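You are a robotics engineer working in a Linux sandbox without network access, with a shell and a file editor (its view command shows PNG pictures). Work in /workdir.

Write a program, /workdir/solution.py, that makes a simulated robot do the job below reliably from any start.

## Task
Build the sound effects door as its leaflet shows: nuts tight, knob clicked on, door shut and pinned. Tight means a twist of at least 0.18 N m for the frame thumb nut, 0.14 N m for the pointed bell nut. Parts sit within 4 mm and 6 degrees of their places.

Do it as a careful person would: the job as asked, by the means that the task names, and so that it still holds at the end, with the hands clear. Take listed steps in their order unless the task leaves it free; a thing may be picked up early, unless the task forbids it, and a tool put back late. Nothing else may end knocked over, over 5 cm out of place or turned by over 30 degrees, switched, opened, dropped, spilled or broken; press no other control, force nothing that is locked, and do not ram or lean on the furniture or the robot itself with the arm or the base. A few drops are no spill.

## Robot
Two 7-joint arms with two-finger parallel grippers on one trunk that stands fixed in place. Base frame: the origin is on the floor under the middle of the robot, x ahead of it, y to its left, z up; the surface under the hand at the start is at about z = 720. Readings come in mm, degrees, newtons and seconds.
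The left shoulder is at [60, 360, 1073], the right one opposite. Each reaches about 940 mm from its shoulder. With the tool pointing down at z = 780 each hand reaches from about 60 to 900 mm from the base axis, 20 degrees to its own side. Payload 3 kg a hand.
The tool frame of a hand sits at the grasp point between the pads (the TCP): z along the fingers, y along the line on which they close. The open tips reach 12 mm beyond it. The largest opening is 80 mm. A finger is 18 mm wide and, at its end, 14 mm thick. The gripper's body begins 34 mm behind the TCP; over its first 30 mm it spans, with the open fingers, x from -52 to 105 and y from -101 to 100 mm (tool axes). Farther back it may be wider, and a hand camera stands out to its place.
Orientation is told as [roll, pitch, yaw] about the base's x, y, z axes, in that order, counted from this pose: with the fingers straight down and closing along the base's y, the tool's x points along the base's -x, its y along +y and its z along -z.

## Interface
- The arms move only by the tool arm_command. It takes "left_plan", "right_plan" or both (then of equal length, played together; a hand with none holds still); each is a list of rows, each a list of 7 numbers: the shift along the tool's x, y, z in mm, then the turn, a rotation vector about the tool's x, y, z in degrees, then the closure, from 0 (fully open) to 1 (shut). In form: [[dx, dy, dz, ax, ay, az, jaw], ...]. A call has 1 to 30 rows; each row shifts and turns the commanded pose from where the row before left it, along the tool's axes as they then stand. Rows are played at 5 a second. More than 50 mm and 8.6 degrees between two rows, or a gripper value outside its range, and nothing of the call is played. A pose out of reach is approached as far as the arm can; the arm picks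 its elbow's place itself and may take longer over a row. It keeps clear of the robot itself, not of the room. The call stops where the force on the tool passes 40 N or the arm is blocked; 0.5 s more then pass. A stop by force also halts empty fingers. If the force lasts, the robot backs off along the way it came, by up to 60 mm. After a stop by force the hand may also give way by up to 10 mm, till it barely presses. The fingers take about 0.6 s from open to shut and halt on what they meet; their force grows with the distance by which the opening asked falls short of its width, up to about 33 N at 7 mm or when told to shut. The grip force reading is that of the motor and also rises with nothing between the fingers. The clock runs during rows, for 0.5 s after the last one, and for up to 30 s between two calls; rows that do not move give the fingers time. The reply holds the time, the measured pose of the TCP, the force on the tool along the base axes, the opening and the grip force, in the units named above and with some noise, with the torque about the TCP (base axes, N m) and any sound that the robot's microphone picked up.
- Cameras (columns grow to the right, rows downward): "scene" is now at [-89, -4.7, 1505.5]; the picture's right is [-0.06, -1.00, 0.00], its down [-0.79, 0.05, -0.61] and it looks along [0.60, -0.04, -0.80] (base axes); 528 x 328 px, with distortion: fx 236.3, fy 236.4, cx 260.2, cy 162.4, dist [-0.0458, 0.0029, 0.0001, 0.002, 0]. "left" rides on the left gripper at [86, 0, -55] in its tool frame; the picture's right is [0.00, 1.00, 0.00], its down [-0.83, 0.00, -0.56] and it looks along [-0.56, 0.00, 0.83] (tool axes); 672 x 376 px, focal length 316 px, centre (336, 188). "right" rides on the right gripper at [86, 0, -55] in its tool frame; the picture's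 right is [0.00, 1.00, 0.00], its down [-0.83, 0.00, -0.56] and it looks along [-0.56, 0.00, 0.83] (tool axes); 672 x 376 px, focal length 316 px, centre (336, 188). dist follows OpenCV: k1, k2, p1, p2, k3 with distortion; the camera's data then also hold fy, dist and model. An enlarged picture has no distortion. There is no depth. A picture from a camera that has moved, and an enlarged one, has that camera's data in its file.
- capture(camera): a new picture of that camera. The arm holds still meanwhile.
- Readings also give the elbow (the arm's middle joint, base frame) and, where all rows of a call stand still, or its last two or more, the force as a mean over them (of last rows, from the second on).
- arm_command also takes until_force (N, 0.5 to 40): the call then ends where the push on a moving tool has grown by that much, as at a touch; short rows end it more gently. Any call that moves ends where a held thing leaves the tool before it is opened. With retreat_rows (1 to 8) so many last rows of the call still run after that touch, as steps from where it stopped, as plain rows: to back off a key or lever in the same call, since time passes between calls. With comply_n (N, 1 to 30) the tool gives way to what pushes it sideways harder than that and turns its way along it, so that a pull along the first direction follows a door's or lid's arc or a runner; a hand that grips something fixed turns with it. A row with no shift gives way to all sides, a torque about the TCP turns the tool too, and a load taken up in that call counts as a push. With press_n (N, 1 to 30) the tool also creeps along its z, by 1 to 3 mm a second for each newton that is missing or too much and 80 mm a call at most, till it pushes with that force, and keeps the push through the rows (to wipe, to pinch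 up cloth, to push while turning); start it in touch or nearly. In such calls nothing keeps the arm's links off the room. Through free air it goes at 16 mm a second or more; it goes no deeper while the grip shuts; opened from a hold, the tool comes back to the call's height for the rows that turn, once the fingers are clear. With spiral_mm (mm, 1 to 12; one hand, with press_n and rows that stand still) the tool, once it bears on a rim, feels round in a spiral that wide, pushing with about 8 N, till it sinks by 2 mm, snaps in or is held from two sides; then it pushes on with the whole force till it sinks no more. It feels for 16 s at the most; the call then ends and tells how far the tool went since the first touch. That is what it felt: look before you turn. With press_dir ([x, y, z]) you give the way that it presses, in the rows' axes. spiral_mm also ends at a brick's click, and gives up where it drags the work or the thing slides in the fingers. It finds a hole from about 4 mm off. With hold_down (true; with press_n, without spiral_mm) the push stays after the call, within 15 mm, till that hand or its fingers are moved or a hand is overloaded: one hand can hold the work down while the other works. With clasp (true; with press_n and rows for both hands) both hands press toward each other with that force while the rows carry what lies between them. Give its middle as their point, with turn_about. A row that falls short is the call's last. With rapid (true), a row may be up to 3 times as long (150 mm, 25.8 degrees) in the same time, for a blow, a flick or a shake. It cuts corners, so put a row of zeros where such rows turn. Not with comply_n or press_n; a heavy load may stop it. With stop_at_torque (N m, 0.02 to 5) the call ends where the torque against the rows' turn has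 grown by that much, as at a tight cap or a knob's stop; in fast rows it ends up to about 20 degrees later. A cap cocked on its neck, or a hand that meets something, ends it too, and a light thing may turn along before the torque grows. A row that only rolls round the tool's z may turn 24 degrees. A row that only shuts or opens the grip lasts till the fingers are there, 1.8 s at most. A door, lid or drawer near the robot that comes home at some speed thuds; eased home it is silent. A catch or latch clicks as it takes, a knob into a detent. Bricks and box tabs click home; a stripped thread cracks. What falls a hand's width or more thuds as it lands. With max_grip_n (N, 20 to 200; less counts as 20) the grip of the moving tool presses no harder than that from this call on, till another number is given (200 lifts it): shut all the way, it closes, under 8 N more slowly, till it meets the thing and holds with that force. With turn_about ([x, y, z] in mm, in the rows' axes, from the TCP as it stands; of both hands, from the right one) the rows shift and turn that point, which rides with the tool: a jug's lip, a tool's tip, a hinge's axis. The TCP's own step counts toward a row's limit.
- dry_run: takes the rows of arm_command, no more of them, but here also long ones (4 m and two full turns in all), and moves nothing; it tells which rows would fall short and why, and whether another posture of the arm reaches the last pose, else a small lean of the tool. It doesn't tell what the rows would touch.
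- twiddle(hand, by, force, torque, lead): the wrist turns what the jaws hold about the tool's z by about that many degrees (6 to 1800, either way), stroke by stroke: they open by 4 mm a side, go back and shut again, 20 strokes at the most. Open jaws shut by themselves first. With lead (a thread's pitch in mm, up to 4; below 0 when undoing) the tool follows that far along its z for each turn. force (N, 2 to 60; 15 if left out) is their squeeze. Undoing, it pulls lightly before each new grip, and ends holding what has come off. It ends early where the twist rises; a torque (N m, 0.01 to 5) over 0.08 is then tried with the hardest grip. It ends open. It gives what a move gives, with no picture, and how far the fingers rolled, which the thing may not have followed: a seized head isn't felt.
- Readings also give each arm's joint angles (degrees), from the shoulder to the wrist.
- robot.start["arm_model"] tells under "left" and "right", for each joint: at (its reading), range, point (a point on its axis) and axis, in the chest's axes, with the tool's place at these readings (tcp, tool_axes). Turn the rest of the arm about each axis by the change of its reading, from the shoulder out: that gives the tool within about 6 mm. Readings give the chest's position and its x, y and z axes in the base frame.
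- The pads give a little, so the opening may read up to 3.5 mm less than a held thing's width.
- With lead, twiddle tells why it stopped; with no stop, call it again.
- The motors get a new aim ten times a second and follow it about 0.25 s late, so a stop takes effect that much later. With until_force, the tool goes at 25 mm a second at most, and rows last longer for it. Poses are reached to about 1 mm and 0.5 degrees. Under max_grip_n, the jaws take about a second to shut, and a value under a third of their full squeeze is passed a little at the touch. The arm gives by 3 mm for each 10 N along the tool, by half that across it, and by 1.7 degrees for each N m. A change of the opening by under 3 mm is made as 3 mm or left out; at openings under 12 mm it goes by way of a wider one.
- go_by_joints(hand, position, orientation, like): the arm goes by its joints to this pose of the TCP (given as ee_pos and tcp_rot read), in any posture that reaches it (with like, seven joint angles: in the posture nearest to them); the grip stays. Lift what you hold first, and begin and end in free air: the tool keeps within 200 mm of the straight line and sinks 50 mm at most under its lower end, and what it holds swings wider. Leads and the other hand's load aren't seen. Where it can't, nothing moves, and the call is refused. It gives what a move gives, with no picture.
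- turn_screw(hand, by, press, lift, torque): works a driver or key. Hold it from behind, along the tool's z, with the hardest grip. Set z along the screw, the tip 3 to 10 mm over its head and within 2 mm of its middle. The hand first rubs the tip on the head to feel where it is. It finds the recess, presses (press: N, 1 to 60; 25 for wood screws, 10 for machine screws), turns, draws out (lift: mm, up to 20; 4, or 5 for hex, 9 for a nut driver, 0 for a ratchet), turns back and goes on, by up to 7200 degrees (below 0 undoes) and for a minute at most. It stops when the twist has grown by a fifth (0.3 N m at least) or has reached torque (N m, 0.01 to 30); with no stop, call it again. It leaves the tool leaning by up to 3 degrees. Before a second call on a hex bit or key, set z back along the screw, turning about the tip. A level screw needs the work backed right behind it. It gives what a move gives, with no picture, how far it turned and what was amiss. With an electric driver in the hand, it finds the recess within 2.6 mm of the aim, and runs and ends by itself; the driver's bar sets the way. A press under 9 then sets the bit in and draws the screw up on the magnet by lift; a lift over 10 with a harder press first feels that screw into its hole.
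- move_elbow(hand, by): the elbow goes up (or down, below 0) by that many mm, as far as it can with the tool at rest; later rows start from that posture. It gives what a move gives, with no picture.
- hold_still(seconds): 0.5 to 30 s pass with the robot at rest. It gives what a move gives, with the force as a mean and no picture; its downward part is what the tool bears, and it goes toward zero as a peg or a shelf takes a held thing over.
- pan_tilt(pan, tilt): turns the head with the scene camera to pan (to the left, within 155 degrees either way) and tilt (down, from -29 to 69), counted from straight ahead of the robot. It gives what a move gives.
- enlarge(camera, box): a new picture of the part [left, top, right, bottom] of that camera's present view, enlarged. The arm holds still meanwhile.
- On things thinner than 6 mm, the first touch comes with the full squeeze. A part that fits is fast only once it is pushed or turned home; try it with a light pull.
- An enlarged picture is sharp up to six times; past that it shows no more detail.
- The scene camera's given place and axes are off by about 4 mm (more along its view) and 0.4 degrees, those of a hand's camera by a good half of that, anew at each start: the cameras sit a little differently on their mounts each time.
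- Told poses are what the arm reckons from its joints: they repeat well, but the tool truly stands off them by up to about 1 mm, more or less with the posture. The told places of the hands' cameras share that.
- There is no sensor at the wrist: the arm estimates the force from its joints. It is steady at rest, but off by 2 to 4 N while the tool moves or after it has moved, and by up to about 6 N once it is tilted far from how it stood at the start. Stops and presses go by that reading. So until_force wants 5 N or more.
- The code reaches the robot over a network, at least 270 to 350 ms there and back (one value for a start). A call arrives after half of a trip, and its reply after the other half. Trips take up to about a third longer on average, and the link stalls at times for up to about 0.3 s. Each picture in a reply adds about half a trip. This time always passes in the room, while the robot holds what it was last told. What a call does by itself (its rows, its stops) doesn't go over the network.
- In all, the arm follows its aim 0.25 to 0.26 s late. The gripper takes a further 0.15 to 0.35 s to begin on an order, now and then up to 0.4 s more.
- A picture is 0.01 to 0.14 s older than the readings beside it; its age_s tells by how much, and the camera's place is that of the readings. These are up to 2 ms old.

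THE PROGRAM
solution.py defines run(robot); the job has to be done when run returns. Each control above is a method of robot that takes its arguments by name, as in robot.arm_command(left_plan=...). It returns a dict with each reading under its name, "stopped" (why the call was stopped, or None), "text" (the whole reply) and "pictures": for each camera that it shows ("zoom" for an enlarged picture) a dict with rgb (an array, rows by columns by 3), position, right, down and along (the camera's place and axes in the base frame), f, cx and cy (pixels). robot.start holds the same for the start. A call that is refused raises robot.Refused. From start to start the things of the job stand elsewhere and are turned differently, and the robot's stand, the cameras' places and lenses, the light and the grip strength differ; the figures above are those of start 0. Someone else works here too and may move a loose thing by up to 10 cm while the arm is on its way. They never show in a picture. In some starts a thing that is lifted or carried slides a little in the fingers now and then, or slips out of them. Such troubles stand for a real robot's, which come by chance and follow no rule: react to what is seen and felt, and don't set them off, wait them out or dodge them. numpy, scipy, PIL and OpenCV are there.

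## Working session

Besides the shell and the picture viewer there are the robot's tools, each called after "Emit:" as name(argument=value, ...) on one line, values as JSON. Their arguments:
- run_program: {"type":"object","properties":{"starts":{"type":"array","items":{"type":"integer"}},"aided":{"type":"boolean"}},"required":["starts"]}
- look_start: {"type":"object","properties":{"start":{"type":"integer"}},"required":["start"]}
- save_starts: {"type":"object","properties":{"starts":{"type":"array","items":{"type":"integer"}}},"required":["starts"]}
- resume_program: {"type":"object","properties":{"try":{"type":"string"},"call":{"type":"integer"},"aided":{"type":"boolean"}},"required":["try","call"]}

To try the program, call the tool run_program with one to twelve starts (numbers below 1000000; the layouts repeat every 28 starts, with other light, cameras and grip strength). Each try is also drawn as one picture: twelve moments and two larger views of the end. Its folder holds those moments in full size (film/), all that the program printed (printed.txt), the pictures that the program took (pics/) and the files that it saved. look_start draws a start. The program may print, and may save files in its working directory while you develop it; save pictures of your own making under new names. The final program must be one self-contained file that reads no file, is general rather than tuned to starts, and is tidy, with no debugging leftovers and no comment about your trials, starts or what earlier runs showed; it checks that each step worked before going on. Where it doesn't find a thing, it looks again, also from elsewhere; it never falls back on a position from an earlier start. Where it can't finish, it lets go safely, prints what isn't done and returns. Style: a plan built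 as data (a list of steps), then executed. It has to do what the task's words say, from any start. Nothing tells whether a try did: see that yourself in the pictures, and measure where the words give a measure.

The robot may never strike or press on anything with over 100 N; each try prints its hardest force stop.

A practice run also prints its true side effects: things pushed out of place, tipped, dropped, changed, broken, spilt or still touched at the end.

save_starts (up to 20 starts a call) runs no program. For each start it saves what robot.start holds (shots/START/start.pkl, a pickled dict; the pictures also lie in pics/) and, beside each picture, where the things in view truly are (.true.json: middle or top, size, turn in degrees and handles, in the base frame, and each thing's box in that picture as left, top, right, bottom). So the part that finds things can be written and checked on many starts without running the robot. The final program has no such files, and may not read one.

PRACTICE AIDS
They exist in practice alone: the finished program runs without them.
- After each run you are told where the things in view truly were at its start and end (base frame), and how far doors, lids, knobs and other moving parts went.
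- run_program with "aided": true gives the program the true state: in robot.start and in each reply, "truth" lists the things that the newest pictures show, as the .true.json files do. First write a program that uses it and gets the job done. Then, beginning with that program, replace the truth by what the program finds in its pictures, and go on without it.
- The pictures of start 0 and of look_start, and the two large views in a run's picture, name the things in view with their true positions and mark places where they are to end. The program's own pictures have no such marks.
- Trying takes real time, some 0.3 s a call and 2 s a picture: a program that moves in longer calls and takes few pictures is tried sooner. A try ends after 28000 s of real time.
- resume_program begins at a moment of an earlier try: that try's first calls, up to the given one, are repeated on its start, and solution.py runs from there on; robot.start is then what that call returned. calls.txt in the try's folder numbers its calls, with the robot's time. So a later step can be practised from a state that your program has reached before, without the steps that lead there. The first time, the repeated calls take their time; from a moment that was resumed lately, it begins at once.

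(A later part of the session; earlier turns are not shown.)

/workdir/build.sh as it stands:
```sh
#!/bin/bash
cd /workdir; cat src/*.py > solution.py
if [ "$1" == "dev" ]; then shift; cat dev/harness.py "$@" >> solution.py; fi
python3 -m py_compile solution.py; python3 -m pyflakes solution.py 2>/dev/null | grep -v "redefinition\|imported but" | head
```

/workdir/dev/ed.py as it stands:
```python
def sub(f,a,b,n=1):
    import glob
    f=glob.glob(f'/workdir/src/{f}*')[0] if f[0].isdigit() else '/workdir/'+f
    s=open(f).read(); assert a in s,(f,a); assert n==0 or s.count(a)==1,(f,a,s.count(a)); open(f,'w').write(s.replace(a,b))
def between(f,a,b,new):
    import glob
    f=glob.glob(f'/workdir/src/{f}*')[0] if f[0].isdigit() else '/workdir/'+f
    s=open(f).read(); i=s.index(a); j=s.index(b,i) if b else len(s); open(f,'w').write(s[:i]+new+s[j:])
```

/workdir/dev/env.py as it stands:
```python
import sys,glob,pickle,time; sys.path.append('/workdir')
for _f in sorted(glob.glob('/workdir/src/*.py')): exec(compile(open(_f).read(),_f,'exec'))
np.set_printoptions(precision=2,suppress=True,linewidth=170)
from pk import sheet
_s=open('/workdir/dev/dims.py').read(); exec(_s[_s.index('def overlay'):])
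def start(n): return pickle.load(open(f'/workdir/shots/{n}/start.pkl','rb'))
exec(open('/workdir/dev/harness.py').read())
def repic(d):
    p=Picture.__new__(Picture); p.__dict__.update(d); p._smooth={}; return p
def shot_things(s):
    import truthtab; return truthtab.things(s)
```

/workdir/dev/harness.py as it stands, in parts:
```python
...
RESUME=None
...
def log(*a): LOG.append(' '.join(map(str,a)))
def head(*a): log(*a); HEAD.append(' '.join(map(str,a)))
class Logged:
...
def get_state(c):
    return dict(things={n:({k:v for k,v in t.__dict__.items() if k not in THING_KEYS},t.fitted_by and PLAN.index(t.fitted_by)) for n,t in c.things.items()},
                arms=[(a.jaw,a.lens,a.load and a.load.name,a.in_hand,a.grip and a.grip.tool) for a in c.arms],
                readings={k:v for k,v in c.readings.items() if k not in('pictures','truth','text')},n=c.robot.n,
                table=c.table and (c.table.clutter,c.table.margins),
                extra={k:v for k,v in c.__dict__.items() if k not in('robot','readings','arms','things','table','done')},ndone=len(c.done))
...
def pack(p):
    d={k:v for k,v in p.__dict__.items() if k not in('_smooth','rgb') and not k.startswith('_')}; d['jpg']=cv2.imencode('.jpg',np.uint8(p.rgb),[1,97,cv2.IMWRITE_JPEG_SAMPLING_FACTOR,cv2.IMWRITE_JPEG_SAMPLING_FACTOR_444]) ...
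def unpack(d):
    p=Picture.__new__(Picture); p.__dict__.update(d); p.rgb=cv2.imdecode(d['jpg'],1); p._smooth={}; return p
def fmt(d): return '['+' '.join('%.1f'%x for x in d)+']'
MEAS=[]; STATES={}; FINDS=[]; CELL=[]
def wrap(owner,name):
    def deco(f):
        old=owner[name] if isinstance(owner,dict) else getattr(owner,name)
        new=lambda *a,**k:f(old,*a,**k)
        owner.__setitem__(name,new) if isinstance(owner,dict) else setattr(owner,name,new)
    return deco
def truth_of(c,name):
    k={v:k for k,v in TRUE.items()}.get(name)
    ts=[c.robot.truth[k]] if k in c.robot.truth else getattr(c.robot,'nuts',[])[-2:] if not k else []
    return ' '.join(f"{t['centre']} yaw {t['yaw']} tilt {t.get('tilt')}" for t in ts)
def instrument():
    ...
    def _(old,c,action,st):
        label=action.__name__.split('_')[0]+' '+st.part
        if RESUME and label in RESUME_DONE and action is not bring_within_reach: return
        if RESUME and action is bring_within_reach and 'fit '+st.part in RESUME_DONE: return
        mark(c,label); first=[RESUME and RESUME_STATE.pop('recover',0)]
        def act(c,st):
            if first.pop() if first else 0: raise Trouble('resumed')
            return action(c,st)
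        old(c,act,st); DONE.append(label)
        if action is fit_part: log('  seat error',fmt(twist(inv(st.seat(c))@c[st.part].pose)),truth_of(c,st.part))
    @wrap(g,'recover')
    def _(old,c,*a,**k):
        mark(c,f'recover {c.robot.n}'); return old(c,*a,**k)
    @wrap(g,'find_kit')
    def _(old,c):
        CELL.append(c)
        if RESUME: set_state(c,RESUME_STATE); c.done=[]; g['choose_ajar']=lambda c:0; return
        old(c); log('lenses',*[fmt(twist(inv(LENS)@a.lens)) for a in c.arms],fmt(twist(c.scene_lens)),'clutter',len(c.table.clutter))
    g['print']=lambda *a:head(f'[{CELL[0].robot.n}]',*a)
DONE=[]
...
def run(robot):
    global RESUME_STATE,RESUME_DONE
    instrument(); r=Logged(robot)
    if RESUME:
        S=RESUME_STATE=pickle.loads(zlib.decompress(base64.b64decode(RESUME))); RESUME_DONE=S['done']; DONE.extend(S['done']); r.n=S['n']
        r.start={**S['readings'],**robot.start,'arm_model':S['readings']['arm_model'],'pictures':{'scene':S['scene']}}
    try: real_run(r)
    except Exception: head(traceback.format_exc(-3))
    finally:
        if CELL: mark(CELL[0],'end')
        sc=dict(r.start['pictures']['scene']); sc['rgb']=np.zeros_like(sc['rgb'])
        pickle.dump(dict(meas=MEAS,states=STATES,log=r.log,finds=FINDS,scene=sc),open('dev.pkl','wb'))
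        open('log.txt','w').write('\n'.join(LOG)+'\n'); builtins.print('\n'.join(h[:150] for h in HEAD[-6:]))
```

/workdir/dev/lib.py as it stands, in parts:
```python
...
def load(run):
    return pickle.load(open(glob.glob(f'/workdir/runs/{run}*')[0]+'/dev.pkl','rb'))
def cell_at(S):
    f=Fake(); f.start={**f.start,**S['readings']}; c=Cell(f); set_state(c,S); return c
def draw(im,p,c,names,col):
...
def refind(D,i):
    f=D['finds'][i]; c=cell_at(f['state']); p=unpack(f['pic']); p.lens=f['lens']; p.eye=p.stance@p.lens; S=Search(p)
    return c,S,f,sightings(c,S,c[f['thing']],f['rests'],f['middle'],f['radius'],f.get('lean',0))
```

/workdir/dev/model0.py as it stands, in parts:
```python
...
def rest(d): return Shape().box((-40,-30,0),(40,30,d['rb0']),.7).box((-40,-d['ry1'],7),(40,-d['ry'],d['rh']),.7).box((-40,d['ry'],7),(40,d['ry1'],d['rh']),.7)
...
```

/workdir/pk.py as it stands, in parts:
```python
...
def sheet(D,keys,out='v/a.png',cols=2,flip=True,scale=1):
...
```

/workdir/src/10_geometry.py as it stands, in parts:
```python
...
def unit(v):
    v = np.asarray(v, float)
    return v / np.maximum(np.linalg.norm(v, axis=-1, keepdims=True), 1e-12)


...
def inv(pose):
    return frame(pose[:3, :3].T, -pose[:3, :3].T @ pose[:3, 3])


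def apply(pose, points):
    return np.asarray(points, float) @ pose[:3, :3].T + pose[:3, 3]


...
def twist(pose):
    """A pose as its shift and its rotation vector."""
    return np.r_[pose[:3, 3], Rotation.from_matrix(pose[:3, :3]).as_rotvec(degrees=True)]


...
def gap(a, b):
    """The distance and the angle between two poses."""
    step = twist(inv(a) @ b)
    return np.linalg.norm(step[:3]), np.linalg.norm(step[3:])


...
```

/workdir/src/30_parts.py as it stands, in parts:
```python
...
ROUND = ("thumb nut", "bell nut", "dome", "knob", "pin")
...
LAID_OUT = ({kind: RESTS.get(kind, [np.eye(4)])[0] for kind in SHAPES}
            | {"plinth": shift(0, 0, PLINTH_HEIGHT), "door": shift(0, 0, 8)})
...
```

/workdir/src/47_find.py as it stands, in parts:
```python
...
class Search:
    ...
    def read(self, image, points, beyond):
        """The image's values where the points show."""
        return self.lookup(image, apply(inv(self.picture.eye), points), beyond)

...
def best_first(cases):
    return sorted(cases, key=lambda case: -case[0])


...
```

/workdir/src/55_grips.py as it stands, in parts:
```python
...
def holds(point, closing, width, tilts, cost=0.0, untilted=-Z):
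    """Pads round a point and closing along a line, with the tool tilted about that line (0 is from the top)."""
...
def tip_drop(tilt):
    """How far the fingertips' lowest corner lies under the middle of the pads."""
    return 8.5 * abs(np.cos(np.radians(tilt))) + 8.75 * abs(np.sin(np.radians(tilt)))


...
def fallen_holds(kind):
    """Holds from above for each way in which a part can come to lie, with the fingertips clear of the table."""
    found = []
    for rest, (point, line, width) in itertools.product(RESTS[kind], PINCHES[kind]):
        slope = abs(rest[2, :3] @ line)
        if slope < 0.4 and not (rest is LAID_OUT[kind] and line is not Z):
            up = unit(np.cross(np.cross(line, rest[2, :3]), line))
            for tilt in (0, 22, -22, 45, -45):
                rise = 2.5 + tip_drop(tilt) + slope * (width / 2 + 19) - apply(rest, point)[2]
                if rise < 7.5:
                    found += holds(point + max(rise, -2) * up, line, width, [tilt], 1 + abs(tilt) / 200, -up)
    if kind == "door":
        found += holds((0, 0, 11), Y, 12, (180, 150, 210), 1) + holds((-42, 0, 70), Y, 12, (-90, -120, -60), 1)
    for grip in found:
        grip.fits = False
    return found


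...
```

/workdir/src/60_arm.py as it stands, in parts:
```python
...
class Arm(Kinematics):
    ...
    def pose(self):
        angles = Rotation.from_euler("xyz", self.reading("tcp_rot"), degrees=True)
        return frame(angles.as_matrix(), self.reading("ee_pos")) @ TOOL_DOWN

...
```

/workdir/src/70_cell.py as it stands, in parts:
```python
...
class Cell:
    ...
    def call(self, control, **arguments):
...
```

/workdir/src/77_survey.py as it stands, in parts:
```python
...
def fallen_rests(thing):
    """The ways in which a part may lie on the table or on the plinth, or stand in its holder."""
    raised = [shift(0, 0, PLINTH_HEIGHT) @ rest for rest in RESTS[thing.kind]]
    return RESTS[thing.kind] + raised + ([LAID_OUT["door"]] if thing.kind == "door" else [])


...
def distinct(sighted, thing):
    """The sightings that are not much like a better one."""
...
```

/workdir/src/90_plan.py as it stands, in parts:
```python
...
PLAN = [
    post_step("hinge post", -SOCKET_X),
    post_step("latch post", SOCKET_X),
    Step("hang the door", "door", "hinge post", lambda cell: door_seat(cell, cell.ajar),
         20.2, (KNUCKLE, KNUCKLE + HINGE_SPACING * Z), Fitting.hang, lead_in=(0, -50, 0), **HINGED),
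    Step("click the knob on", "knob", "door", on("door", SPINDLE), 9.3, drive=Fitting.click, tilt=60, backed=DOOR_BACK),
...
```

```bash
cd /workdir; cat > /tmp/e3.py <<'E'
exec(open('/workdir/dev/ed.py').read())
sub('55','''        if slope < 0.4 and not (rest is LAID_OUT[kind] and line is not Z):
            up = unit(np.cross(np.cross(line, rest[2, :3]), line))
            for tilt in (0, 22, -22, 45, -45):
                rise = 2.5 + tip_drop(tilt) + slope * (width / 2 + 19) - apply(rest, point)[2]
                if rise < 7.5:
                    found += holds(point + max(rise, -2) * up, line, width, [tilt], 1 + abs(tilt) / 200, -up)
''','''        if slope < 0.4 and rest is not LAID_OUT[kind]:
            up = unit(np.cross(np.cross(line, rest[2, :3]), line))
            depth = apply(rest, point)[2] - 2.5 - slope * (width / 2 + 19)
            for tilt in (0, 22, -22, 45, -45):
                found += holds(point + max(tip_drop(tilt) - depth, -2) * up, line, width, [tilt], 1 + abs(tilt) / 200, -up)
''')
sub('dev/harness.py','''    g['print']=lambda''','''    @wrap(g,'weigh')
    def _(old,c,t,pose,rest,pictures,searches):
        r=old(c,t,pose,rest,pictures,searches); last.setdefault('cases',[]).append(r); last['pics']=pictures; return r
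    @wrap(g,'examine')
    def _(old,c,t,pose):
        last['cases']=[]; last['pics']=[]; S=get_state(c); t0=time.process_time(); r=old(c,t,pose); cs=best_first(last['cases'])
        EXAMS.append(dict(state=S,after=get_state(c),thing=t.name,pose=pose,pictures=[pack(p) for p in last['pics']],cases=cs,truth=getattr(c.robot,'last_truth',None)))
        desc=lambda q:f"{q[0]:.2f} {'free' if q[2] is None else 'rest'} {fmt(apply(q[1],t.centre))} up {q[1][2,:3].round(2)}"
        rival=[q for q in cs if abs(q[1][2,2]-cs[0][1][2,2])>.3 or t.kind not in ROUND+('lintel',) and gap(q[1],cs[0][1])[1]>15]
        log(f'  [{c.robot.n}] x{len(EXAMS)-1} EXAMINE {t.name} {r}',*map(desc,cs[:1]),'| rival',*map(desc,rival[:1]),'| true',truth_of(c,t.name),'%.0fs'%(time.process_time()-t0)); return r
    g['print']=lambda''')
sub('dev/harness.py',"MEAS=[];","EXAMS=[]; MEAS=[];")
sub('dev/harness.py',"finds=FINDS,scene=sc","finds=FINDS,exams=EXAMS,scene=sc")
sub('dev/harness.py',"    instrument(); r=Logged(robot)\n","    instrument(); r=Logged(robot); [h(robot) for h in HOOKS]\n")
sub('dev/harness.py',"DONE=[]\n","DONE=[]; HOOKS=[]\n")
sub('dev/harness.py',"first=[RESUME and RESUME_STATE.pop('recover',0)]","first=[RESUME and RESUME_STATE.pop('recover',0)]")
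open('/workdir/dev/drops.py','w').write('''
# ---- practice: let parts fall on purpose
DROP_P=0.6; DROP_ONLY=None
def drop_hook(robot):
    rng=np.random.default_rng(int(abs(sum(robot.start['left_ee_pos']))*10)); plan={}; g=globals(); armed={}
    for st in PLAN:
        if (rng.random()<DROP_P if not DROP_ONLY else st.part in DROP_ONLY) and st.drive: plan[st.part]=int(rng.integers(3,24))
    if RESUME and not DROP_ONLY:
        for n in list(plan):
            if n in RESUME_DROPPED: del plan[n]
    log('drop plan',plan)
    @wrap(g,'pick_up')
    def _(old,c,part,stand):
        old(c,part,stand)
        if part.name in plan: armed[part.name]=plan.pop(part.name)
    @wrap(Arm,'play')
    def _(old,a,poses,**k):
        name=a.load and a.load.name
        if name in armed and sys._getframe(2).f_code.co_name=='travel':
            n=armed[name]
            if n>=len(poses)-2: armed[name]=max(n-len(poses),2); return old(a,poses,**k)
            del armed[name]; ps=list(poses[:n+3]); steps=[twist(inv(p)@q) for p,q in zip([a.pose]+ps,ps)]
            rows=[[*map(float,s),1.0 if i<n-1 else max(0.,1-(a.opening+22)/80)] for i,s in enumerate(steps)]
            a.cell.call('arm_command',**{a.side+'_plan':rows+[[0]*6+rows[-1][6:]]*4}); r=old(a,[a.pose]*5)
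            head(f'[{a.cell.robot.n}] DROP {name} row {n} at',fmt(a.pose[:3,3]),'w',a.opening); a.cell.dropped=getattr(a.cell,'dropped',[])+[name]
            r['stopped']='the held thing left the tool'; return r
        return old(a,poses,**k)
import sys
class _D:
    def __contains__(s,n): return n in pickle.loads(zlib.decompress(base64.b64decode(RESUME)))['extra'].get('dropped',[])
RESUME_DROPPED=_D()
HOOKS.append(drop_hook)
''')
E
python3 /tmp/e3.py; ./build.sh dev dev/drops.py; sed -i 's/^Cell.overview=.*/Cell.overview=lambda c,*a:c.park()/' dev/fake.py; (ALL=1 python3 dev/fake.py 0 &  ALL=1 python3 dev/fake.py 1; wait) 2>&1 | cut -c1-900
```

```text
0 MOVE knob r0 0.2 | wl2 1.7 | hinge l90@151 1.1 | wr2 1.7 | latch l90@45>r45@153 1.3 | wr2 1.5 | door r0@150 0.1 | wl2 3.0 | wl2 1.9 | knob l35 1.8 | wl1 1.1 | pin r90>l40 2.2 | wr2 1.6 | linte r0 0.4 | wl1 1.8 | first l0 0.4 | wr1 1.3 | secon r0 0.4 | wl2 2.0 | dome l45 1.4 | wl1 1.3 | bell  l0 0.7 54s
1 MO ajar 105 | MOVE knob l53 4.3 | MOVE secon l14 1.1 | MOVE dome l45 1.1 | wl2 1.8 | hinge l90@151>r120@-19>l45@153 2.7 | wl2 1.7 | latch r90@45>l45@153 1.5 | wl1 1.4 | door l15@149 0.1 | wr2 2.8 | wr2 2.9 | knob r53 2.3 | wl2 2.7 | pin r65>l20@45 2.8 | wl2 2.7 | wl2 2.4 | linte l0 0.8 | wl1 2.0 | first l0 1.0 | wl1 1.9 | secon l0 0.5 | wl1 2.0 | dome l0 0.2 | wl1 1.9 | bell  l0 0.9 102s
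```

```bash
cd /workdir; cat > /tmp/t3.py <<'E'
exec(open('/workdir/dev/lib.py').read())
for run,ids in (('026_start1',(22,23)),('026_start8',(22,23))):
    D=load(run)
    for i in ids:
        f=D['finds'][i]; c=cell_at(f['state']); t=c[f['thing']]; f['rests']=fallen_rests(t); f['lean']=8; t0=time.time()
        c,S,f,r=refind(D,i); t=c[f['thing']]
        print(run,i,t.name,S.picture.camera,'%.0fs'%(time.time()-t0),[(round(s,2),apply(P,t.centre).round().tolist(),P[2,:3].round(1).tolist()) for s,P,_ in distinct(r,t)[:4]])
E
python3 /tmp/t3.py
```

```text
026_start1 22 latch post scene 18s [(np.float64(0.95), [396.0, 103.0, 737.0], [-1.0, 0.0, 0.0]), (np.float64(0.86), [401.0, 104.0, 733.0], [0.0, -1.0, 0.0]), (np.float64(0.84), [398.0, 103.0, 739.0], [0.0, -1.0, 0.0]), (np.float64(0.81), [391.0, 102.0, 738.0], [0.9, 0.5, 0.1])]
026_start1 23 latch post left 9s [(np.float64(0.9), [391.0, 103.0, 739.0], [-1.0, 0.0, -0.0]), (np.float64(0.83), [392.0, 95.0, 736.0], [-1.0, 0.0, -0.1]), (np.float64(0.81), [395.0, 103.0, 736.0], [-0.0, -1.0, -0.0]), (np.float64(0.79), [388.0, 103.0, 754.0], [-1.0, 0.0, 0.1])]
026_start8 22 first nut scene 4s [(np.float64(0.97), [656.0, -506.0, 733.0], [1.0, -0.1, 0.0]), (np.float64(0.87), [652.0, -506.0, 733.0], [1.0, 0.1, -0.0]), (np.float64(0.83), [656.0, -507.0, 730.0], [0.3, 0.0, 1.0]), (np.float64(0.73), [661.0, -510.0, 729.0], [-0.1, 0.1, -1.0])]
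026_start8 23 first nut right 2s [(np.float64(0.92), [653.0, -508.0, 735.0], [1.0, -0.1, -0.0]), (np.float64(0.73), [658.0, -499.0, 735.0], [0.1, 0.1, 1.0]), (np.float64(0.7), [658.0, -508.0, 774.0], [1.0, -0.0, -0.0]), (np.float64(0.63), [655.0, -508.0, 728.0], [0.1, 0.0, 1.0])]
```

Emit:
run_program(starts=[3,9,10,11], aided=true)

```text
start 3: the program ran to its end; ended at 1974 s after 725 calls; force stops 0; side effects: none; picture: runs/027_start3/film.png
truly, at the start (base frame, mm): door plinth middle [608.0, 166.0, 740.0], turned -139.0 degrees; hinge post middle [772.0, 263.0, 741.0], turned -128.0 degrees; latch post middle [435.0, 28.0, 745.0], turned -139.0 degrees; small door middle [591.0, -83.0, 806.0], turned -131.0 degrees; lintel middle [493.0, 57.0, 746.0], turned -47.0 degrees; bell dome middle [857.0, 386.0, 729.0], turned 61.0 degrees; locking pin middle [723.0, 90.0, 727.0], turned -149.0 degrees; china door knob middle [452.0, 196.0, 733.0], turned 75.0 degrees; frame thumb nut middle [563.0, 293.0, 727.0], turned 149.0 degrees; frame thumb nut middle [760.0, 22.0, 727.0], turned 25.0 degrees; pointed bell nut middle [468.0, 258.0, 731.0], turned -147.0 degrees; slotted door rest middle [600.0, -89.0, 732.0], turned -131.0 degrees; door leaflet middle [857.0, -128.0, 853.0], turned -141.0 degrees
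truly, at the end (base frame, mm): door plinth middle [608.0, 166.0, 740.0], turned -138.0 degrees; hinge post middle [666.0, 205.0, 842.0], turned -139.0 degrees; latch post middle [563.0, 119.0, 842.0], turned -139.0 degrees; small door middle [605.0, 167.0, 842.0], turned -139.0 degrees; lintel middle [619.0, 154.0, 952.0], turned 41.0 degrees; bell dome middle [619.0, 155.0, 957.0], turned -100.0 degrees; china door knob middle [576.0, 156.0, 821.0], turned -139.0 degrees; frame thumb nut middle [671.0, 200.0, 950.0], turned -130.0 degrees; frame thumb nut middle [567.0, 108.0, 951.0], turned -52.0 degrees; pointed bell nut middle [619.0, 154.0, 978.0], turned -138.0 degrees
[385] Trouble with the step 'lay the lintel on the posts': the lintel does not go in.
[420] Trouble with the step 'lay the lintel on the posts': the lintel does not go in.
[442] Trouble with the step 'lay the lintel on the posts': the lintel is not where it was.
[594] DROP dome row 8 at [783.0 198.3 992.8] w 0.0
[594] Trouble with the step 'put the dome on': the left arm was stopped: the held thing left the tool.
[725] The door is built, shut and pinned.

start 9: the program ran to its end; ended at 447 s after 187 calls; force stops 0; side effects: none; picture: runs/027_start9/film.png
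truly, at the start (base frame, mm): door plinth middle [615.0, 107.0, 740.0], turned -132.0 degrees; hinge post middle [739.0, 263.0, 741.0], turned -148.0 degrees; latch post middle [437.0, -67.0, 745.0], turned -147.0 degrees; small door middle [593.0, -198.0, 806.0], turned -129.0 degrees; lintel middle [505.0, -18.0, 746.0], turned -40.0 degrees; bell dome middle [711.0, -22.0, 729.0], turned 85.0 degrees; locking pin middle [820.0, 117.0, 727.0], turned -42.0 degrees; china door knob middle [578.0, 259.0, 733.0], turned -62.0 degrees; frame thumb nut middle [506.0, 173.0, 727.0], turned -78.0 degrees; frame thumb nut middle [531.0, 221.0, 727.0], turned 167.0 degrees; pointed bell nut middle [473.0, -213.0, 731.0], turned 133.0 degrees; slotted door rest middle [602.0, -204.0, 732.0], turned -129.0 degrees; door leaflet middle [911.0, -141.0, 853.0], turned -130.0 degrees; pin block middle [788.0, 46.0, 735.0], turned -135.0 degrees
truly, at the end (base frame, mm): door plinth middle [615.0, 107.0, 740.0], turned -132.0 degrees; hinge post middle [887.0, 504.0, 734.0], turned 94.0 degrees; latch post middle [437.0, -67.0, 745.0], turned -147.0 degrees; small door middle [593.0, -198.0, 806.0], turned -129.0 degrees; lintel middle [505.0, -18.0, 746.0], turned -40.0 degrees; bell dome middle [711.0, -22.0, 729.0], turned 85.0 degrees; locking pin middle [390.0, 101.0, 727.0], turned -59.0 degrees; china door knob middle [578.0, 259.0, 733.0], turned -62.0 degrees; frame thumb nut middle [506.0, 173.0, 727.0], turned -78.0 degrees; frame thumb nut middle [531.0, 221.0, 727.0], turned 167.0 degrees; pointed bell nut middle [473.0, -213.0, 731.0], turned 133.0 degrees
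[157] Trouble with the step 'stand the hinge post in its socket': no way is found to fit the hinge post.
[167] Trouble with the step 'stand the hinge post in its socket': no way is found to fit the hinge post.
[177] Trouble with the step 'stand the hinge post in its socket': no way is found to fit the hinge post.
[187] Trouble with the step 'stand the hinge post in its socket': no way is found to fit the hinge post.
[187] Stopping: the step 'stand the hinge post in its socket' is given up.
[187] Not done: stand the hinge post in its socket; stand the latch post in its socket; hang the door; click the knob on; shut the door; pin the door;

start 10: the program ran to its end; ended at 2373 s after 925 calls; force stops 0; side effects: none; picture: runs/027_start10/film.png
truly, at the start (base frame, mm): door plinth middle [574.0, 0.0, 740.0], turned -124.0 degrees; hinge post middle [700.0, 115.0, 741.0], turned -141.0 degrees; latch post middle [369.0, -181.0, 745.0], turned -126.0 degrees; small door middle [529.0, -283.0, 806.0], turned -132.0 degrees; lintel middle [445.0, -128.0, 746.0], turned -56.0 degrees; bell dome middle [804.0, 162.0, 729.0], turned -108.0 degrees; locking pin middle [792.0, -34.0, 727.0], turned -116.0 degrees; china door knob middle [714.0, -169.0, 733.0], turned 36.0 degrees; frame thumb nut middle [474.0, 133.0, 727.0], turned 169.0 degrees; frame thumb nut middle [676.0, -65.0, 727.0], turned -11.0 degrees; pointed bell nut middle [551.0, 155.0, 731.0], turned -62.0 degrees; slotted door rest middle [538.0, -289.0, 732.0], turned -132.0 degrees; pin block middle [753.0, -60.0, 735.0], turned -135.0 degrees; door leaflet middle [882.0, -235.0, 853.0], turned -127.0 degrees
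truly, at the end (base frame, mm): door plinth middle [574.0, 0.0, 740.0], turned -124.0 degrees; hinge post middle [620.0, 52.0, 842.0], turned -124.0 degrees; latch post middle [542.0, -57.0, 842.0], turned -125.0 degrees; small door middle [570.0, 0.0, 842.0], turned -124.0 degrees; lintel middle [587.0, -9.0, 951.0], turned -123.0 degrees; bell dome middle [768.0, 1.0, 729.0], turned -111.0 degrees; china door knob middle [545.0, -17.0, 821.0], turned 56.0 degrees; frame thumb nut middle [626.0, 49.0, 950.0], turned -129.0 degrees; frame thumb nut middle [548.0, -67.0, 950.0], turned -24.0 degrees; pointed bell nut middle [551.0, 155.0, 731.0], turned -62.0 degrees
truly, parts that move: brown master mailer left inner wall turns from 90 (shut) to 0 (open) degrees: 0 at the start, 0 to 0 on the way, 0 at the end; brown master mailer left front ear turns from 90 (shut) to 0 (open) degrees: -0 at the start, -0 to -0 on the way, -0 at the end
[895] Trouble with the step 'put the dome on': no way is found to fit the dome.
[905] Trouble with the step 'put the dome on': no way is found to fit the dome.
[915] Trouble with the step 'put the dome on': no way is found to fit the dome.
[925] Trouble with the step 'put the dome on': no way is found to fit the dome.
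[925] Stopping: the step 'put the dome on' is given up.
[925] Not done: put the dome on; tighten the bell nut.

start 11: the program ran to its end; ended at 1091 s after 367 calls; force stops 0; side effects: none; picture: runs/027_start11/film.png
truly, at the start (base frame, mm): door plinth middle [642.0, 215.0, 740.0], turned -132.0 degrees; hinge post middle [707.0, 373.0, 741.0], turned -139.0 degrees; latch post middle [428.0, 102.0, 745.0], turned -130.0 degrees; small door middle [571.0, -54.0, 806.0], turned -124.0 degrees; lintel middle [489.0, 152.0, 746.0], turned -47.0 degrees; bell dome middle [865.0, 378.0, 729.0], turned -170.0 degrees; locking pin middle [705.0, 529.0, 727.0], turned -134.0 degrees; china door knob middle [705.0, 465.0, 733.0], turned -170.0 degrees; frame thumb nut middle [502.0, 345.0, 727.0], turned -174.0 degrees; frame thumb nut middle [736.0, 144.0, 727.0], turned -3.0 degrees; pointed bell nut middle [614.0, 341.0, 731.0], turned -80.0 degrees; slotted door rest middle [581.0, -59.0, 732.0], turned -124.0 degrees
truly, at the end (base frame, mm): door plinth middle [642.0, 215.0, 740.0], turned -132.0 degrees; hinge post middle [572.0, 278.0, 734.0], turned 116.0 degrees; latch post middle [428.0, 102.0, 745.0], turned -130.0 degrees; small door middle [571.0, -54.0, 806.0], turned -124.0 degrees; lintel middle [489.0, 152.0, 746.0], turned -47.0 degrees; bell dome middle [865.0, 378.0, 729.0], turned -170.0 degrees; china door knob middle [705.0, 465.0, 733.0], turned -170.0 degrees; frame thumb nut middle [502.0, 345.0, 727.0], turned -174.0 degrees; frame thumb nut middle [490.0, -25.0, 727.0], turned 38.0 degrees; pointed bell nut middle [597.0, 380.0, 731.0], turned -43.0 degrees
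[337] Trouble with the step 'stand the hinge post in its socket': no way is found to fit the hinge post.
[347] Trouble with the step 'stand the hinge post in its socket': no way is found to fit the hinge post.
[357] Trouble with the step 'stand the hinge post in its socket': no way is found to fit the hinge post.
[367] Trouble with the step 'stand the hinge post in its socket': no way is found to fit the hinge post.
[367] Stopping: the step 'stand the hinge post in its socket' is given up.
[367] Not done: stand the hinge post in its socket; stand the latch post in its socket; hang the door; click the knob on; shut the door; pin the door;
```

```bash
cd /workdir; for s in 3 9 10 11; do echo "=== $s"; grep -h "DROP\|EXAMINE\|Trouble\|drop plan\|fetch" runs/027_start$s/log.txt | sed 's/Trouble with the step //' | uniq -f1 | cut -c1-260; done
```

```text
=== 3
drop plan {'pin': 18, 'first nut': 21, 'dome': 8, 'bell nut': 21}
  fetch pin l90 0.3
  fetch second nut l25 0.6
  fetch hinge post l90@151 0.7
  fetch latch post l90@151 1.0
  fetch door r15@149 0.2
  fetch knob l0 1.2
  fetch pin l50 0.9
[254] DROP pin row 2 at [635.3 375.2 812.9] w 0.0
[254] 'pin the door': the left arm was stopped: the held thing left the tool.
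  [283] x0 EXAMINE pin True 0.92 rest [678.2 411.1 726.7] up [ 1.  0. -0.] | rival 0.32 rest [669.6 409.5 735.7] up [ 0. -0. -1.] | true [683.0, 414.0, 727.0] yaw 118.0 tilt 90 2s
  fetch pin l65 1.0
  fetch lintel l20 0.7
[350] 'lay the lintel on the posts': the lintel does not go in.
  fetch lintel l20 0.4
[385] 'lay the lintel on the posts': the lintel does not go in.
  fetch lintel l20 0.4
[420] 'lay the lintel on the posts': the lintel does not go in.
  fetch lintel l0 0.3
[442] 'lay the lintel on the posts': the lintel is not where it was.
  [468] x1 EXAMINE lintel True 0.98 rest [437.7 13.1 732.8] up [-0.  0.  1.] | rival 0.46 rest [439.3 14.0 733.3] up [0. 1. 0.] | true [438.0, 14.0, 746.0] yaw -30.0 tilt 0 12s
  fetch lintel l0 0.3
  fetch first nut l0 0.5
  fetch second nut r0 0.6
  fetch dome l25 0.4
[594] DROP dome row 8 at [783.0 198.3 992.8] w 0.0
[594] 'put the dome on': the left arm was stopped: the held thing left the tool.
  [620] x2 EXAMINE dome False | rival | true [835.0, 234.0, 729.0] yaw 152.0 tilt 180 1s
  [627] x3 EXAMINE dome False 0.47 free [907.5 8.7 747.7] up [-0.45 -0.34 -0.83] | rival | true [835.0, 234.0, 729.0] yaw 152.0 tilt 180 4s
  [636] x4 EXAMINE dome True 0.98 rest [835.6 233.8 729.0] up [-0. -0. -1.] | rival 0.50 rest [833.5 234.7 730.2] up [-0.  0.  1.] | true [835.0, 234.0, 729.0] yaw 152.0 tilt 180 4s
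  fetch dome l135>r0 2.0
  fetch bell nut l0 0.6
=== 9
drop plan {'hinge post': 9, 'pin': 18, 'second nut': 13, 'dome': 4, 'bell nut': 20}
  fetch pin l90 1.2
  fetch hinge post l90@151 0.9
[84] DROP hinge post row 9 at [661.1 161.4 972.8] w 0.0
[84] 'stand the hinge post in its socket': the left arm was stopped: the held thing left the tool.
  [113] x0 EXAMINE hinge post False 0.39 free [411.0 262.5 767.9] up [ 0.76  0.59 -0.28] | rival 0.39 free [387.2 247.4 760.4] up [-0.76 -0.64  0.05] | true [887.0, 504.0, 734.0] yaw 94.0 tilt 90 9s
  [119] x1 EXAMINE hinge post False 0.28 rest [423.9 -41.5 772.9] up [-1.  0. -0.] | rival 0.25 free [431.0 -61.0 735.2] up [1.   0.   0.01] | true [887.0, 504.0, 734.0] yaw 94.0 tilt 90 26s
  [126] x2 EXAMINE hinge post True 0.93 rest [878.2 503.1 735.0] up [ 1. -0. -0.] | rival 0.76 rest [893.9 495.4 733.5] up [-1. -0.  0.] | true [887.0, 504.0, 734.0] yaw 94.0 tilt 90 6s
[126] 'stand the hinge post in its socket': no way is found to fit the hinge post.
=== 10
drop plan {'hinge post': 3, 'latch post': 12, 'knob': 6, 'pin': 15, 'second nut': 21, 'dome': 8, 'bell nut': 6}
  fetch knob l25 0.6
[67] DROP knob row 6 at [716.9 31.8 835.9] w 0.0
[67] 'click the knob on': the left arm was stopped: the held thing left the tool.
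  [92] x0 EXAMINE knob False | rival | true [692.0, -18.0, 734.0] yaw 14.0 tilt 180 0s
  [94] x1 EXAMINE knob False | rival | true [692.0, -18.0, 734.0] yaw 14.0 tilt 180 0s
  [108] x2 EXAMINE knob False 0.23 rest [789.4 -229.7 773.9] up [0.93 0.   0.38] | rival 0.22 free [793.5 -236.7 808.2] up [0.58 0.35 0.73] | true [692.0, -18.0, 734.0] yaw 14.0 tilt 180 4s
  [110] x3 EXAMINE knob False | rival | true [692.0, -18.0, 734.0] yaw 14.0 tilt 180 0s
  [110] x4 EXAMINE knob False | rival | true [692.0, -18.0, 734.0] yaw 14.0 tilt 180 0s
  [110] x5 EXAMINE knob False | rival | true [692.0, -18.0, 734.0] yaw 14.0 tilt 180 0s
  [128] x6 EXAMINE knob False 0.21 free [765.2 144.2 798.9] up [-0.49  0.42 -0.76] | rival 0.19 free [760.4 140.3 806.9] up [0.23 0.36 0.91] | true [692.0, -18.0, 734.0] yaw 14.0 tilt 180 10s
  [136] x7 EXAMINE knob False 0.39 rest [906.0 -73.5 733.2] up [ 1. -0.  0.] | rival 0.34 free [924.8 -48.5 736.0] up [-0.67 -0.49  0.56] | true [692.0, -18.0, 734.0] yaw 14.0 tilt 180 8s
  [154] x8 EXAMINE knob False 0.23 free [385.4 -296.7 744.3] up [0.71 0.31 0.64] | rival 0.14 rest [368.9 -273.7 732.9] up [ 1. -0. -0.] | true [692.0, -18.0, 734.0] yaw 14.0 tilt 180 2s
  [156] x9 EXAMINE knob False | rival | true [692.0, -18.0, 734.0] yaw 14.0 tilt 180 0s
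  [164] x10 EXAMINE knob False 0.20 free [831.4 -194.1 747.7] up [0.97 0.13 0.21] | rival | true [692.0, -18.0, 734.0] yaw 14.0 tilt 180 4s
  [170] x11 EXAMINE knob True 0.59 rest [691.6 -18.7 729.2] up [ 0.  0. -1.] | rival 0.52 rest [695.5 -18.6 736.7] up [ 0. -0.  1.] | true [692.0, -18.0, 734.0] yaw 14.0 tilt 180 11s
  fetch knob r180>l0 1.8
  fetch pin r90 2.2
[221] DROP pin row 15 at [609.4 -399.9 883.5] w 0.0
[221] 'pin the door': the right arm was stopped: the held thing left the tool.
  [250] x12 EXAMINE pin True 0.92 rest [587.9 -396.2 726.8] up [ 1. -0. -0.] | rival 0.49 rest [594.0 -393.1 735.0] up [ 0.  0. -1.] | true [583.0, -399.0, 727.0] yaw -61.0 tilt 90 2s
  fetch second nut r14 0.3
[260] 'tighten a thumb nut on the latch post': the second nut is not seen in the right hand.
  [291] x13 EXAMINE second nut True 0.94 rest [675.9 -65.9 727.6] up [ 0. -0.  1.] | rival 0.60 rest [677.3 -65.8 728.6] up [-0. -0. -1.] | true [474.0, 133.0, 727.0] yaw 169.0 tilt 0 [676.0, -66.0, 727.0] yaw 24.0 tilt 0 3s
  fetch second nut r14 0.3
[305] DROP second nut row 21 at [648.5 -476.2 847.8] w 0.0
[305] 'tighten a thumb nut on the latch post': the right arm was stopped: the held thing left the tool.
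  [334] x14 EXAMINE second nut False 0.26 free [520.1 -468.2 738.8] up [0.11 0.34 0.93] | rival 0.25 rest [535.2 -479.9 732.5] up [ 1. -0.  0.] | true [474.0, 133.0, 727.0] yaw 169.0 tilt 0 [634.0, -481.0, 727.0] yaw -76.0 tilt 0 4s
  [336] x15 EXAMINE second nut False | rival | true [474.0, 133.0, 727.0] yaw 169.0 tilt 0 [634.0, -481.0, 727.0] yaw -76.0 tilt 0 0s
  [344] x16 EXAMINE second nut True 0.98 rest [633.7 -480.8 727.7] up [-0.  0.  1.] | rival 0.54 rest [633.9 -482.2 728.5] up [-0.  0. -1.] | true [474.0, 133.0, 727.0] yaw 169.0 tilt 0 [634.0, -481.0, 727.0] yaw -76.0 tilt 0 5s
  fetch hinge post l90@75>r45@153 1.5
[356] DROP hinge post row 3 at [652.4 67.4 895.8] w 0.0
[356] 'stand the hinge post in its socket': the left arm was stopped: the held thing left the tool.
  [387] x17 EXAMINE hinge post True 0.91 rest [731.2 159.9 733.3] up [-1. -0. -0.] | rival 0.78 rest [737.0 162.3 735.0] up [ 1.  0. -0.] | true [730.0, 152.0, 734.0] yaw -6.0 tilt 90 17s
  fetch hinge post l90@75>r45@153 1.8
  fetch latch post r90@151 1.0
[446] DROP latch post row 12 at [486.4 -113.4 985.7] w 0.0
[446] 'stand the latch post in its socket': the right arm was stopped: the held thing left the tool.
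  [474] x18 EXAMINE latch post True 0.87 free [402.2 -53.0 755.2] up [-1.  0.  0.] | rival 0.69 free [405.0 -50.1 752.3] up [ 0.05 -1.   -0.01] | true [398.0, -63.0, 756.0] yaw -94.0 tilt 90 19s
  fetch latch post l90@45>r45@153 1.8
  fetch door r0@150 0.1
  fetch knob l53 1.5
[562] 'click the knob on': the knob is not where it was.
  [590] x19 EXAMINE knob True 0.98 rest [664.9 274.9 737.6] up [-0.  0.  1.] | rival 0.48 rest [663.2 278.3 734.0] up [ 0.93 -0.    0.38] | true [664.0, 276.0, 733.0] yaw 161.0 tilt 0 7s
  fetch knob l35 1.7
  fetch pin r65>l40 1.9
  fetch lintel r0 0.8
  fetch first nut l0 0.5
  fetch second nut r0 0.4
  fetch dome l25 0.4
[816] DROP dome row 8 at [701.6 6.8 987.4] w 0.0
[816] 'put the dome on': the left arm was stopped: the held thing left the tool.
  [842] x20 EXAMINE dome False | rival | true [768.0, 1.0, 729.0] yaw -111.0 tilt 0 0s
  [850] x21 EXAMINE dome False 0.29 rest [868.1 -142.4 768.8] up [ 0. -0. -1.] | rival 0.22 rest [877.2 -108.6 729.4] up [ 0. -0.  1.] | true [768.0, 1.0, 729.0] yaw -111.0 tilt 0 5s
  [863] x22 EXAMINE dome True 0.87 rest [768.3 1.0 729.5] up [0. 0. 1.] | rival 0.55 rest [768.6 0.9 728.9] up [ 0. -0. -1.] | true [768.0, 1.0, 729.0] yaw -111.0 tilt 0 4s
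[863] 'put the dome on': no way is found to fit the dome.
=== 11
drop plan {'hinge post': 18, 'latch post': 9, 'pin': 20, 'lintel': 18, 'first nut': 10, 'second nut': 3}
  fetch second nut l0 0.4
[65] 'tighten a thumb nut on the latch post': the left hand has not got the second nut.
  fetch second nut l0 0.4
[79] 'tighten a thumb nut on the latch post': the second nut is not where it was.
  [107] x0 EXAMINE second nut True 0.96 rest [684.1 78.9 727.6] up [ 0. -0.  1.] | rival 0.57 rest [685.4 78.2 728.4] up [-0.  0. -1.] | true [502.0, 345.0, 727.0] yaw -174.0 tilt 0 [684.0, 78.0, 727.0] yaw 7.0 tilt 0 6s
  fetch second nut l0 0.6
[119] DROP second nut row 3 at [651.1 125.7 881.0] w 0.0
[119] 'tighten a thumb nut on the latch post': the left arm was stopped: the held thing left the tool.
  [148] x1 EXAMINE second nut True 0.97 rest [668.8 94.8 727.5] up [0. 0. 1.] | rival 0.48 rest [670.0 93.7 728.0] up [-0.  0. -1.] | true [502.0, 345.0, 727.0] yaw -174.0 tilt 0 [669.0, 94.0, 727.0] yaw 7.0 tilt 0 8s
  fetch second nut l0 0.5
  fetch hinge post l90@-17>r105@150>l70@76 2.7
[177] DROP hinge post row 18 at [446.3 239.6 947.3] w 0.0
[177] 'stand the hinge post in its socket': the left arm was stopped: the held thing left the tool.
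  [204] x2 EXAMINE hinge post False 0.31 rest [566.4 275.4 733.3] up [-1.  0. -0.] | rival 0.12 rest [524.9 291.6 777.0] up [0.69 0.72 0.  ] | true [572.0, 278.0, 734.0] yaw 116.0 tilt 90 12s
  [208] x3 EXAMINE hinge post False 0.37 free [418.2 103.5 737.7] up [-0.04 -1.   -0.  ] | rival 0.37 rest [502.6 192.7 774.8] up [ 1.  0. -0.] | true [572.0, 278.0, 734.0] yaw 116.0 tilt 90 28s
  [214] x4 EXAMINE hinge post True 0.52 rest [547.2 247.0 773.3] up [-1. -0.  0.] | rival 0.48 rest [547.7 247.9 774.7] up [ 1.  0. -0.] | true [572.0, 278.0, 734.0] yaw 116.0 tilt 90 30s
  fetch hinge post r90@75>l45@153 2.3
[219] 'stand the hinge post in its socket': the hinge post is not where it was.
  [245] x5 EXAMINE hinge post False 0.43 rest [552.0 261.4 738.3] up [ 0.69  0.72 -0.  ] | rival 0.33 rest [569.6 280.8 735.1] up [ 1.  0. -0.] | true [572.0, 278.0, 734.0] yaw 116.0 tilt 90 19s
  [249] x6 EXAMINE hinge post False 0.36 free [460.2 67.8 931.9] up [ 0.63  0.75 -0.22] | rival 0.34 free [377.4 72.3 856.0] up [0.08 1.   0.03] | true [572.0, 278.0, 734.0] yaw 116.0 tilt 90 27s
  [255] x7 EXAMINE hinge post False 0.36 rest [423.4 132.5 775.1] up [ 1. -0. -0.] | rival 0.31 rest [430.5 118.2 775.0] up [ 1.  0. -0.] | true [572.0, 278.0, 734.0] yaw 116.0 tilt 90 26s
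  [259] x8 EXAMINE hinge post True 0.68 rest [560.1 279.5 734.7] up [ 1. -0.  0.] | rival 0.52 rest [565.0 279.8 737.4] up [-0. -1.  0.] | true [572.0, 278.0, 734.0] yaw 116.0 tilt 90 14s
  fetch hinge post l90@151>r110@74>l45@153 3.6
[263] 'stand the hinge post in its socket': the hinge post is not where it was.
  [289] x9 EXAMINE hinge post False 0.27 free [475.8 165.6 778.0] up [-0.04 -1.   -0.09] | rival 0.24 free [476.0 364.1 761.3] up [0.75 0.67 0.01] | true [572.0, 278.0, 734.0] yaw 116.0 tilt 90 13s
  [293] x10 EXAMINE hinge post False 0.50 rest [559.5 272.6 772.8] up [-1. -0.  0.] | rival 0.25 rest [560.9 269.3 773.2] up [-1. -0. -0.] | true [572.0, 278.0, 734.0] yaw 116.0 tilt 90 15s
  [299] x11 EXAMINE hinge post False 0.44 free [399.9 81.3 819.5] up [ 0.85  0.52 -0.06] | rival 0.36 free [417.1 61.3 823.7] up [-0.94  0.31  0.17] | true [572.0, 278.0, 734.0] yaw 116.0 tilt 90 25s
  [303] x12 EXAMINE hinge post False 0.48 free [410.7 41.2 807.2] up [0.6  0.8  0.05] | rival 0.37 rest [521.7 209.3 774.7] up [ 1. -0. -0.] | true [572.0, 278.0, 734.0] yaw 116.0 tilt 90 32s
  [307] x13 EXAMINE hinge post False 0.46 free [438.0 40.2 812.3] up [ 0.86  0.51 -0.05] | rival 0.41 free [444.7 33.4 816.3] up [-0.44 -0.9   0.06] | true [572.0, 278.0, 734.0] yaw 116.0 tilt 90 25s
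  [311] x14 EXAMINE hinge post False 0.25 rest [534.9 250.1 773.3] up [-1.  0. -0.] | rival 0.15 rest [560.1 270.6 774.9] up [ 1.  0. -0.] | true [572.0, 278.0, 734.0] yaw 116.0 tilt 90 10s
  [326] x15 EXAMINE hinge post True 0.68 rest [553.4 258.1 733.5] up [-1.  0. -0.] | rival 0.40 rest [553.9 263.7 738.3] up [ 0.69  0.72 -0.  ] | true [572.0, 278.0, 734.0] yaw 116.0 tilt 90 18s
[326] 'stand the hinge post in its socket': no way is found to fit the hinge post.
```

```bash
cd /workdir; cat > dev/vx.py <<'E'
exec(open('/workdir/dev/lib.py').read())
if __name__=='__main__':
    D=load(sys.argv[1]); I={}
    for i in map(int,sys.argv[2:]):
        x=D['exams'][i]; c=cell_at(x['state']); t=c[x['thing']]; t.pose=x['cases'][0][1] if x['cases'] else None
        for k,d in enumerate(x['pictures']):
            p=unpack(d); im=p.rgb.copy(); draw(im,p,c,[t.name],(0,255,0)); I[f'x{i}.{k} {p.camera}']=dict(rgb=im)
    sheet(I,list(I),'v/a.png',2,True,1)
E
python3 dev/vx.py 027_start11 2 8 15
```

```text
(no output)
```

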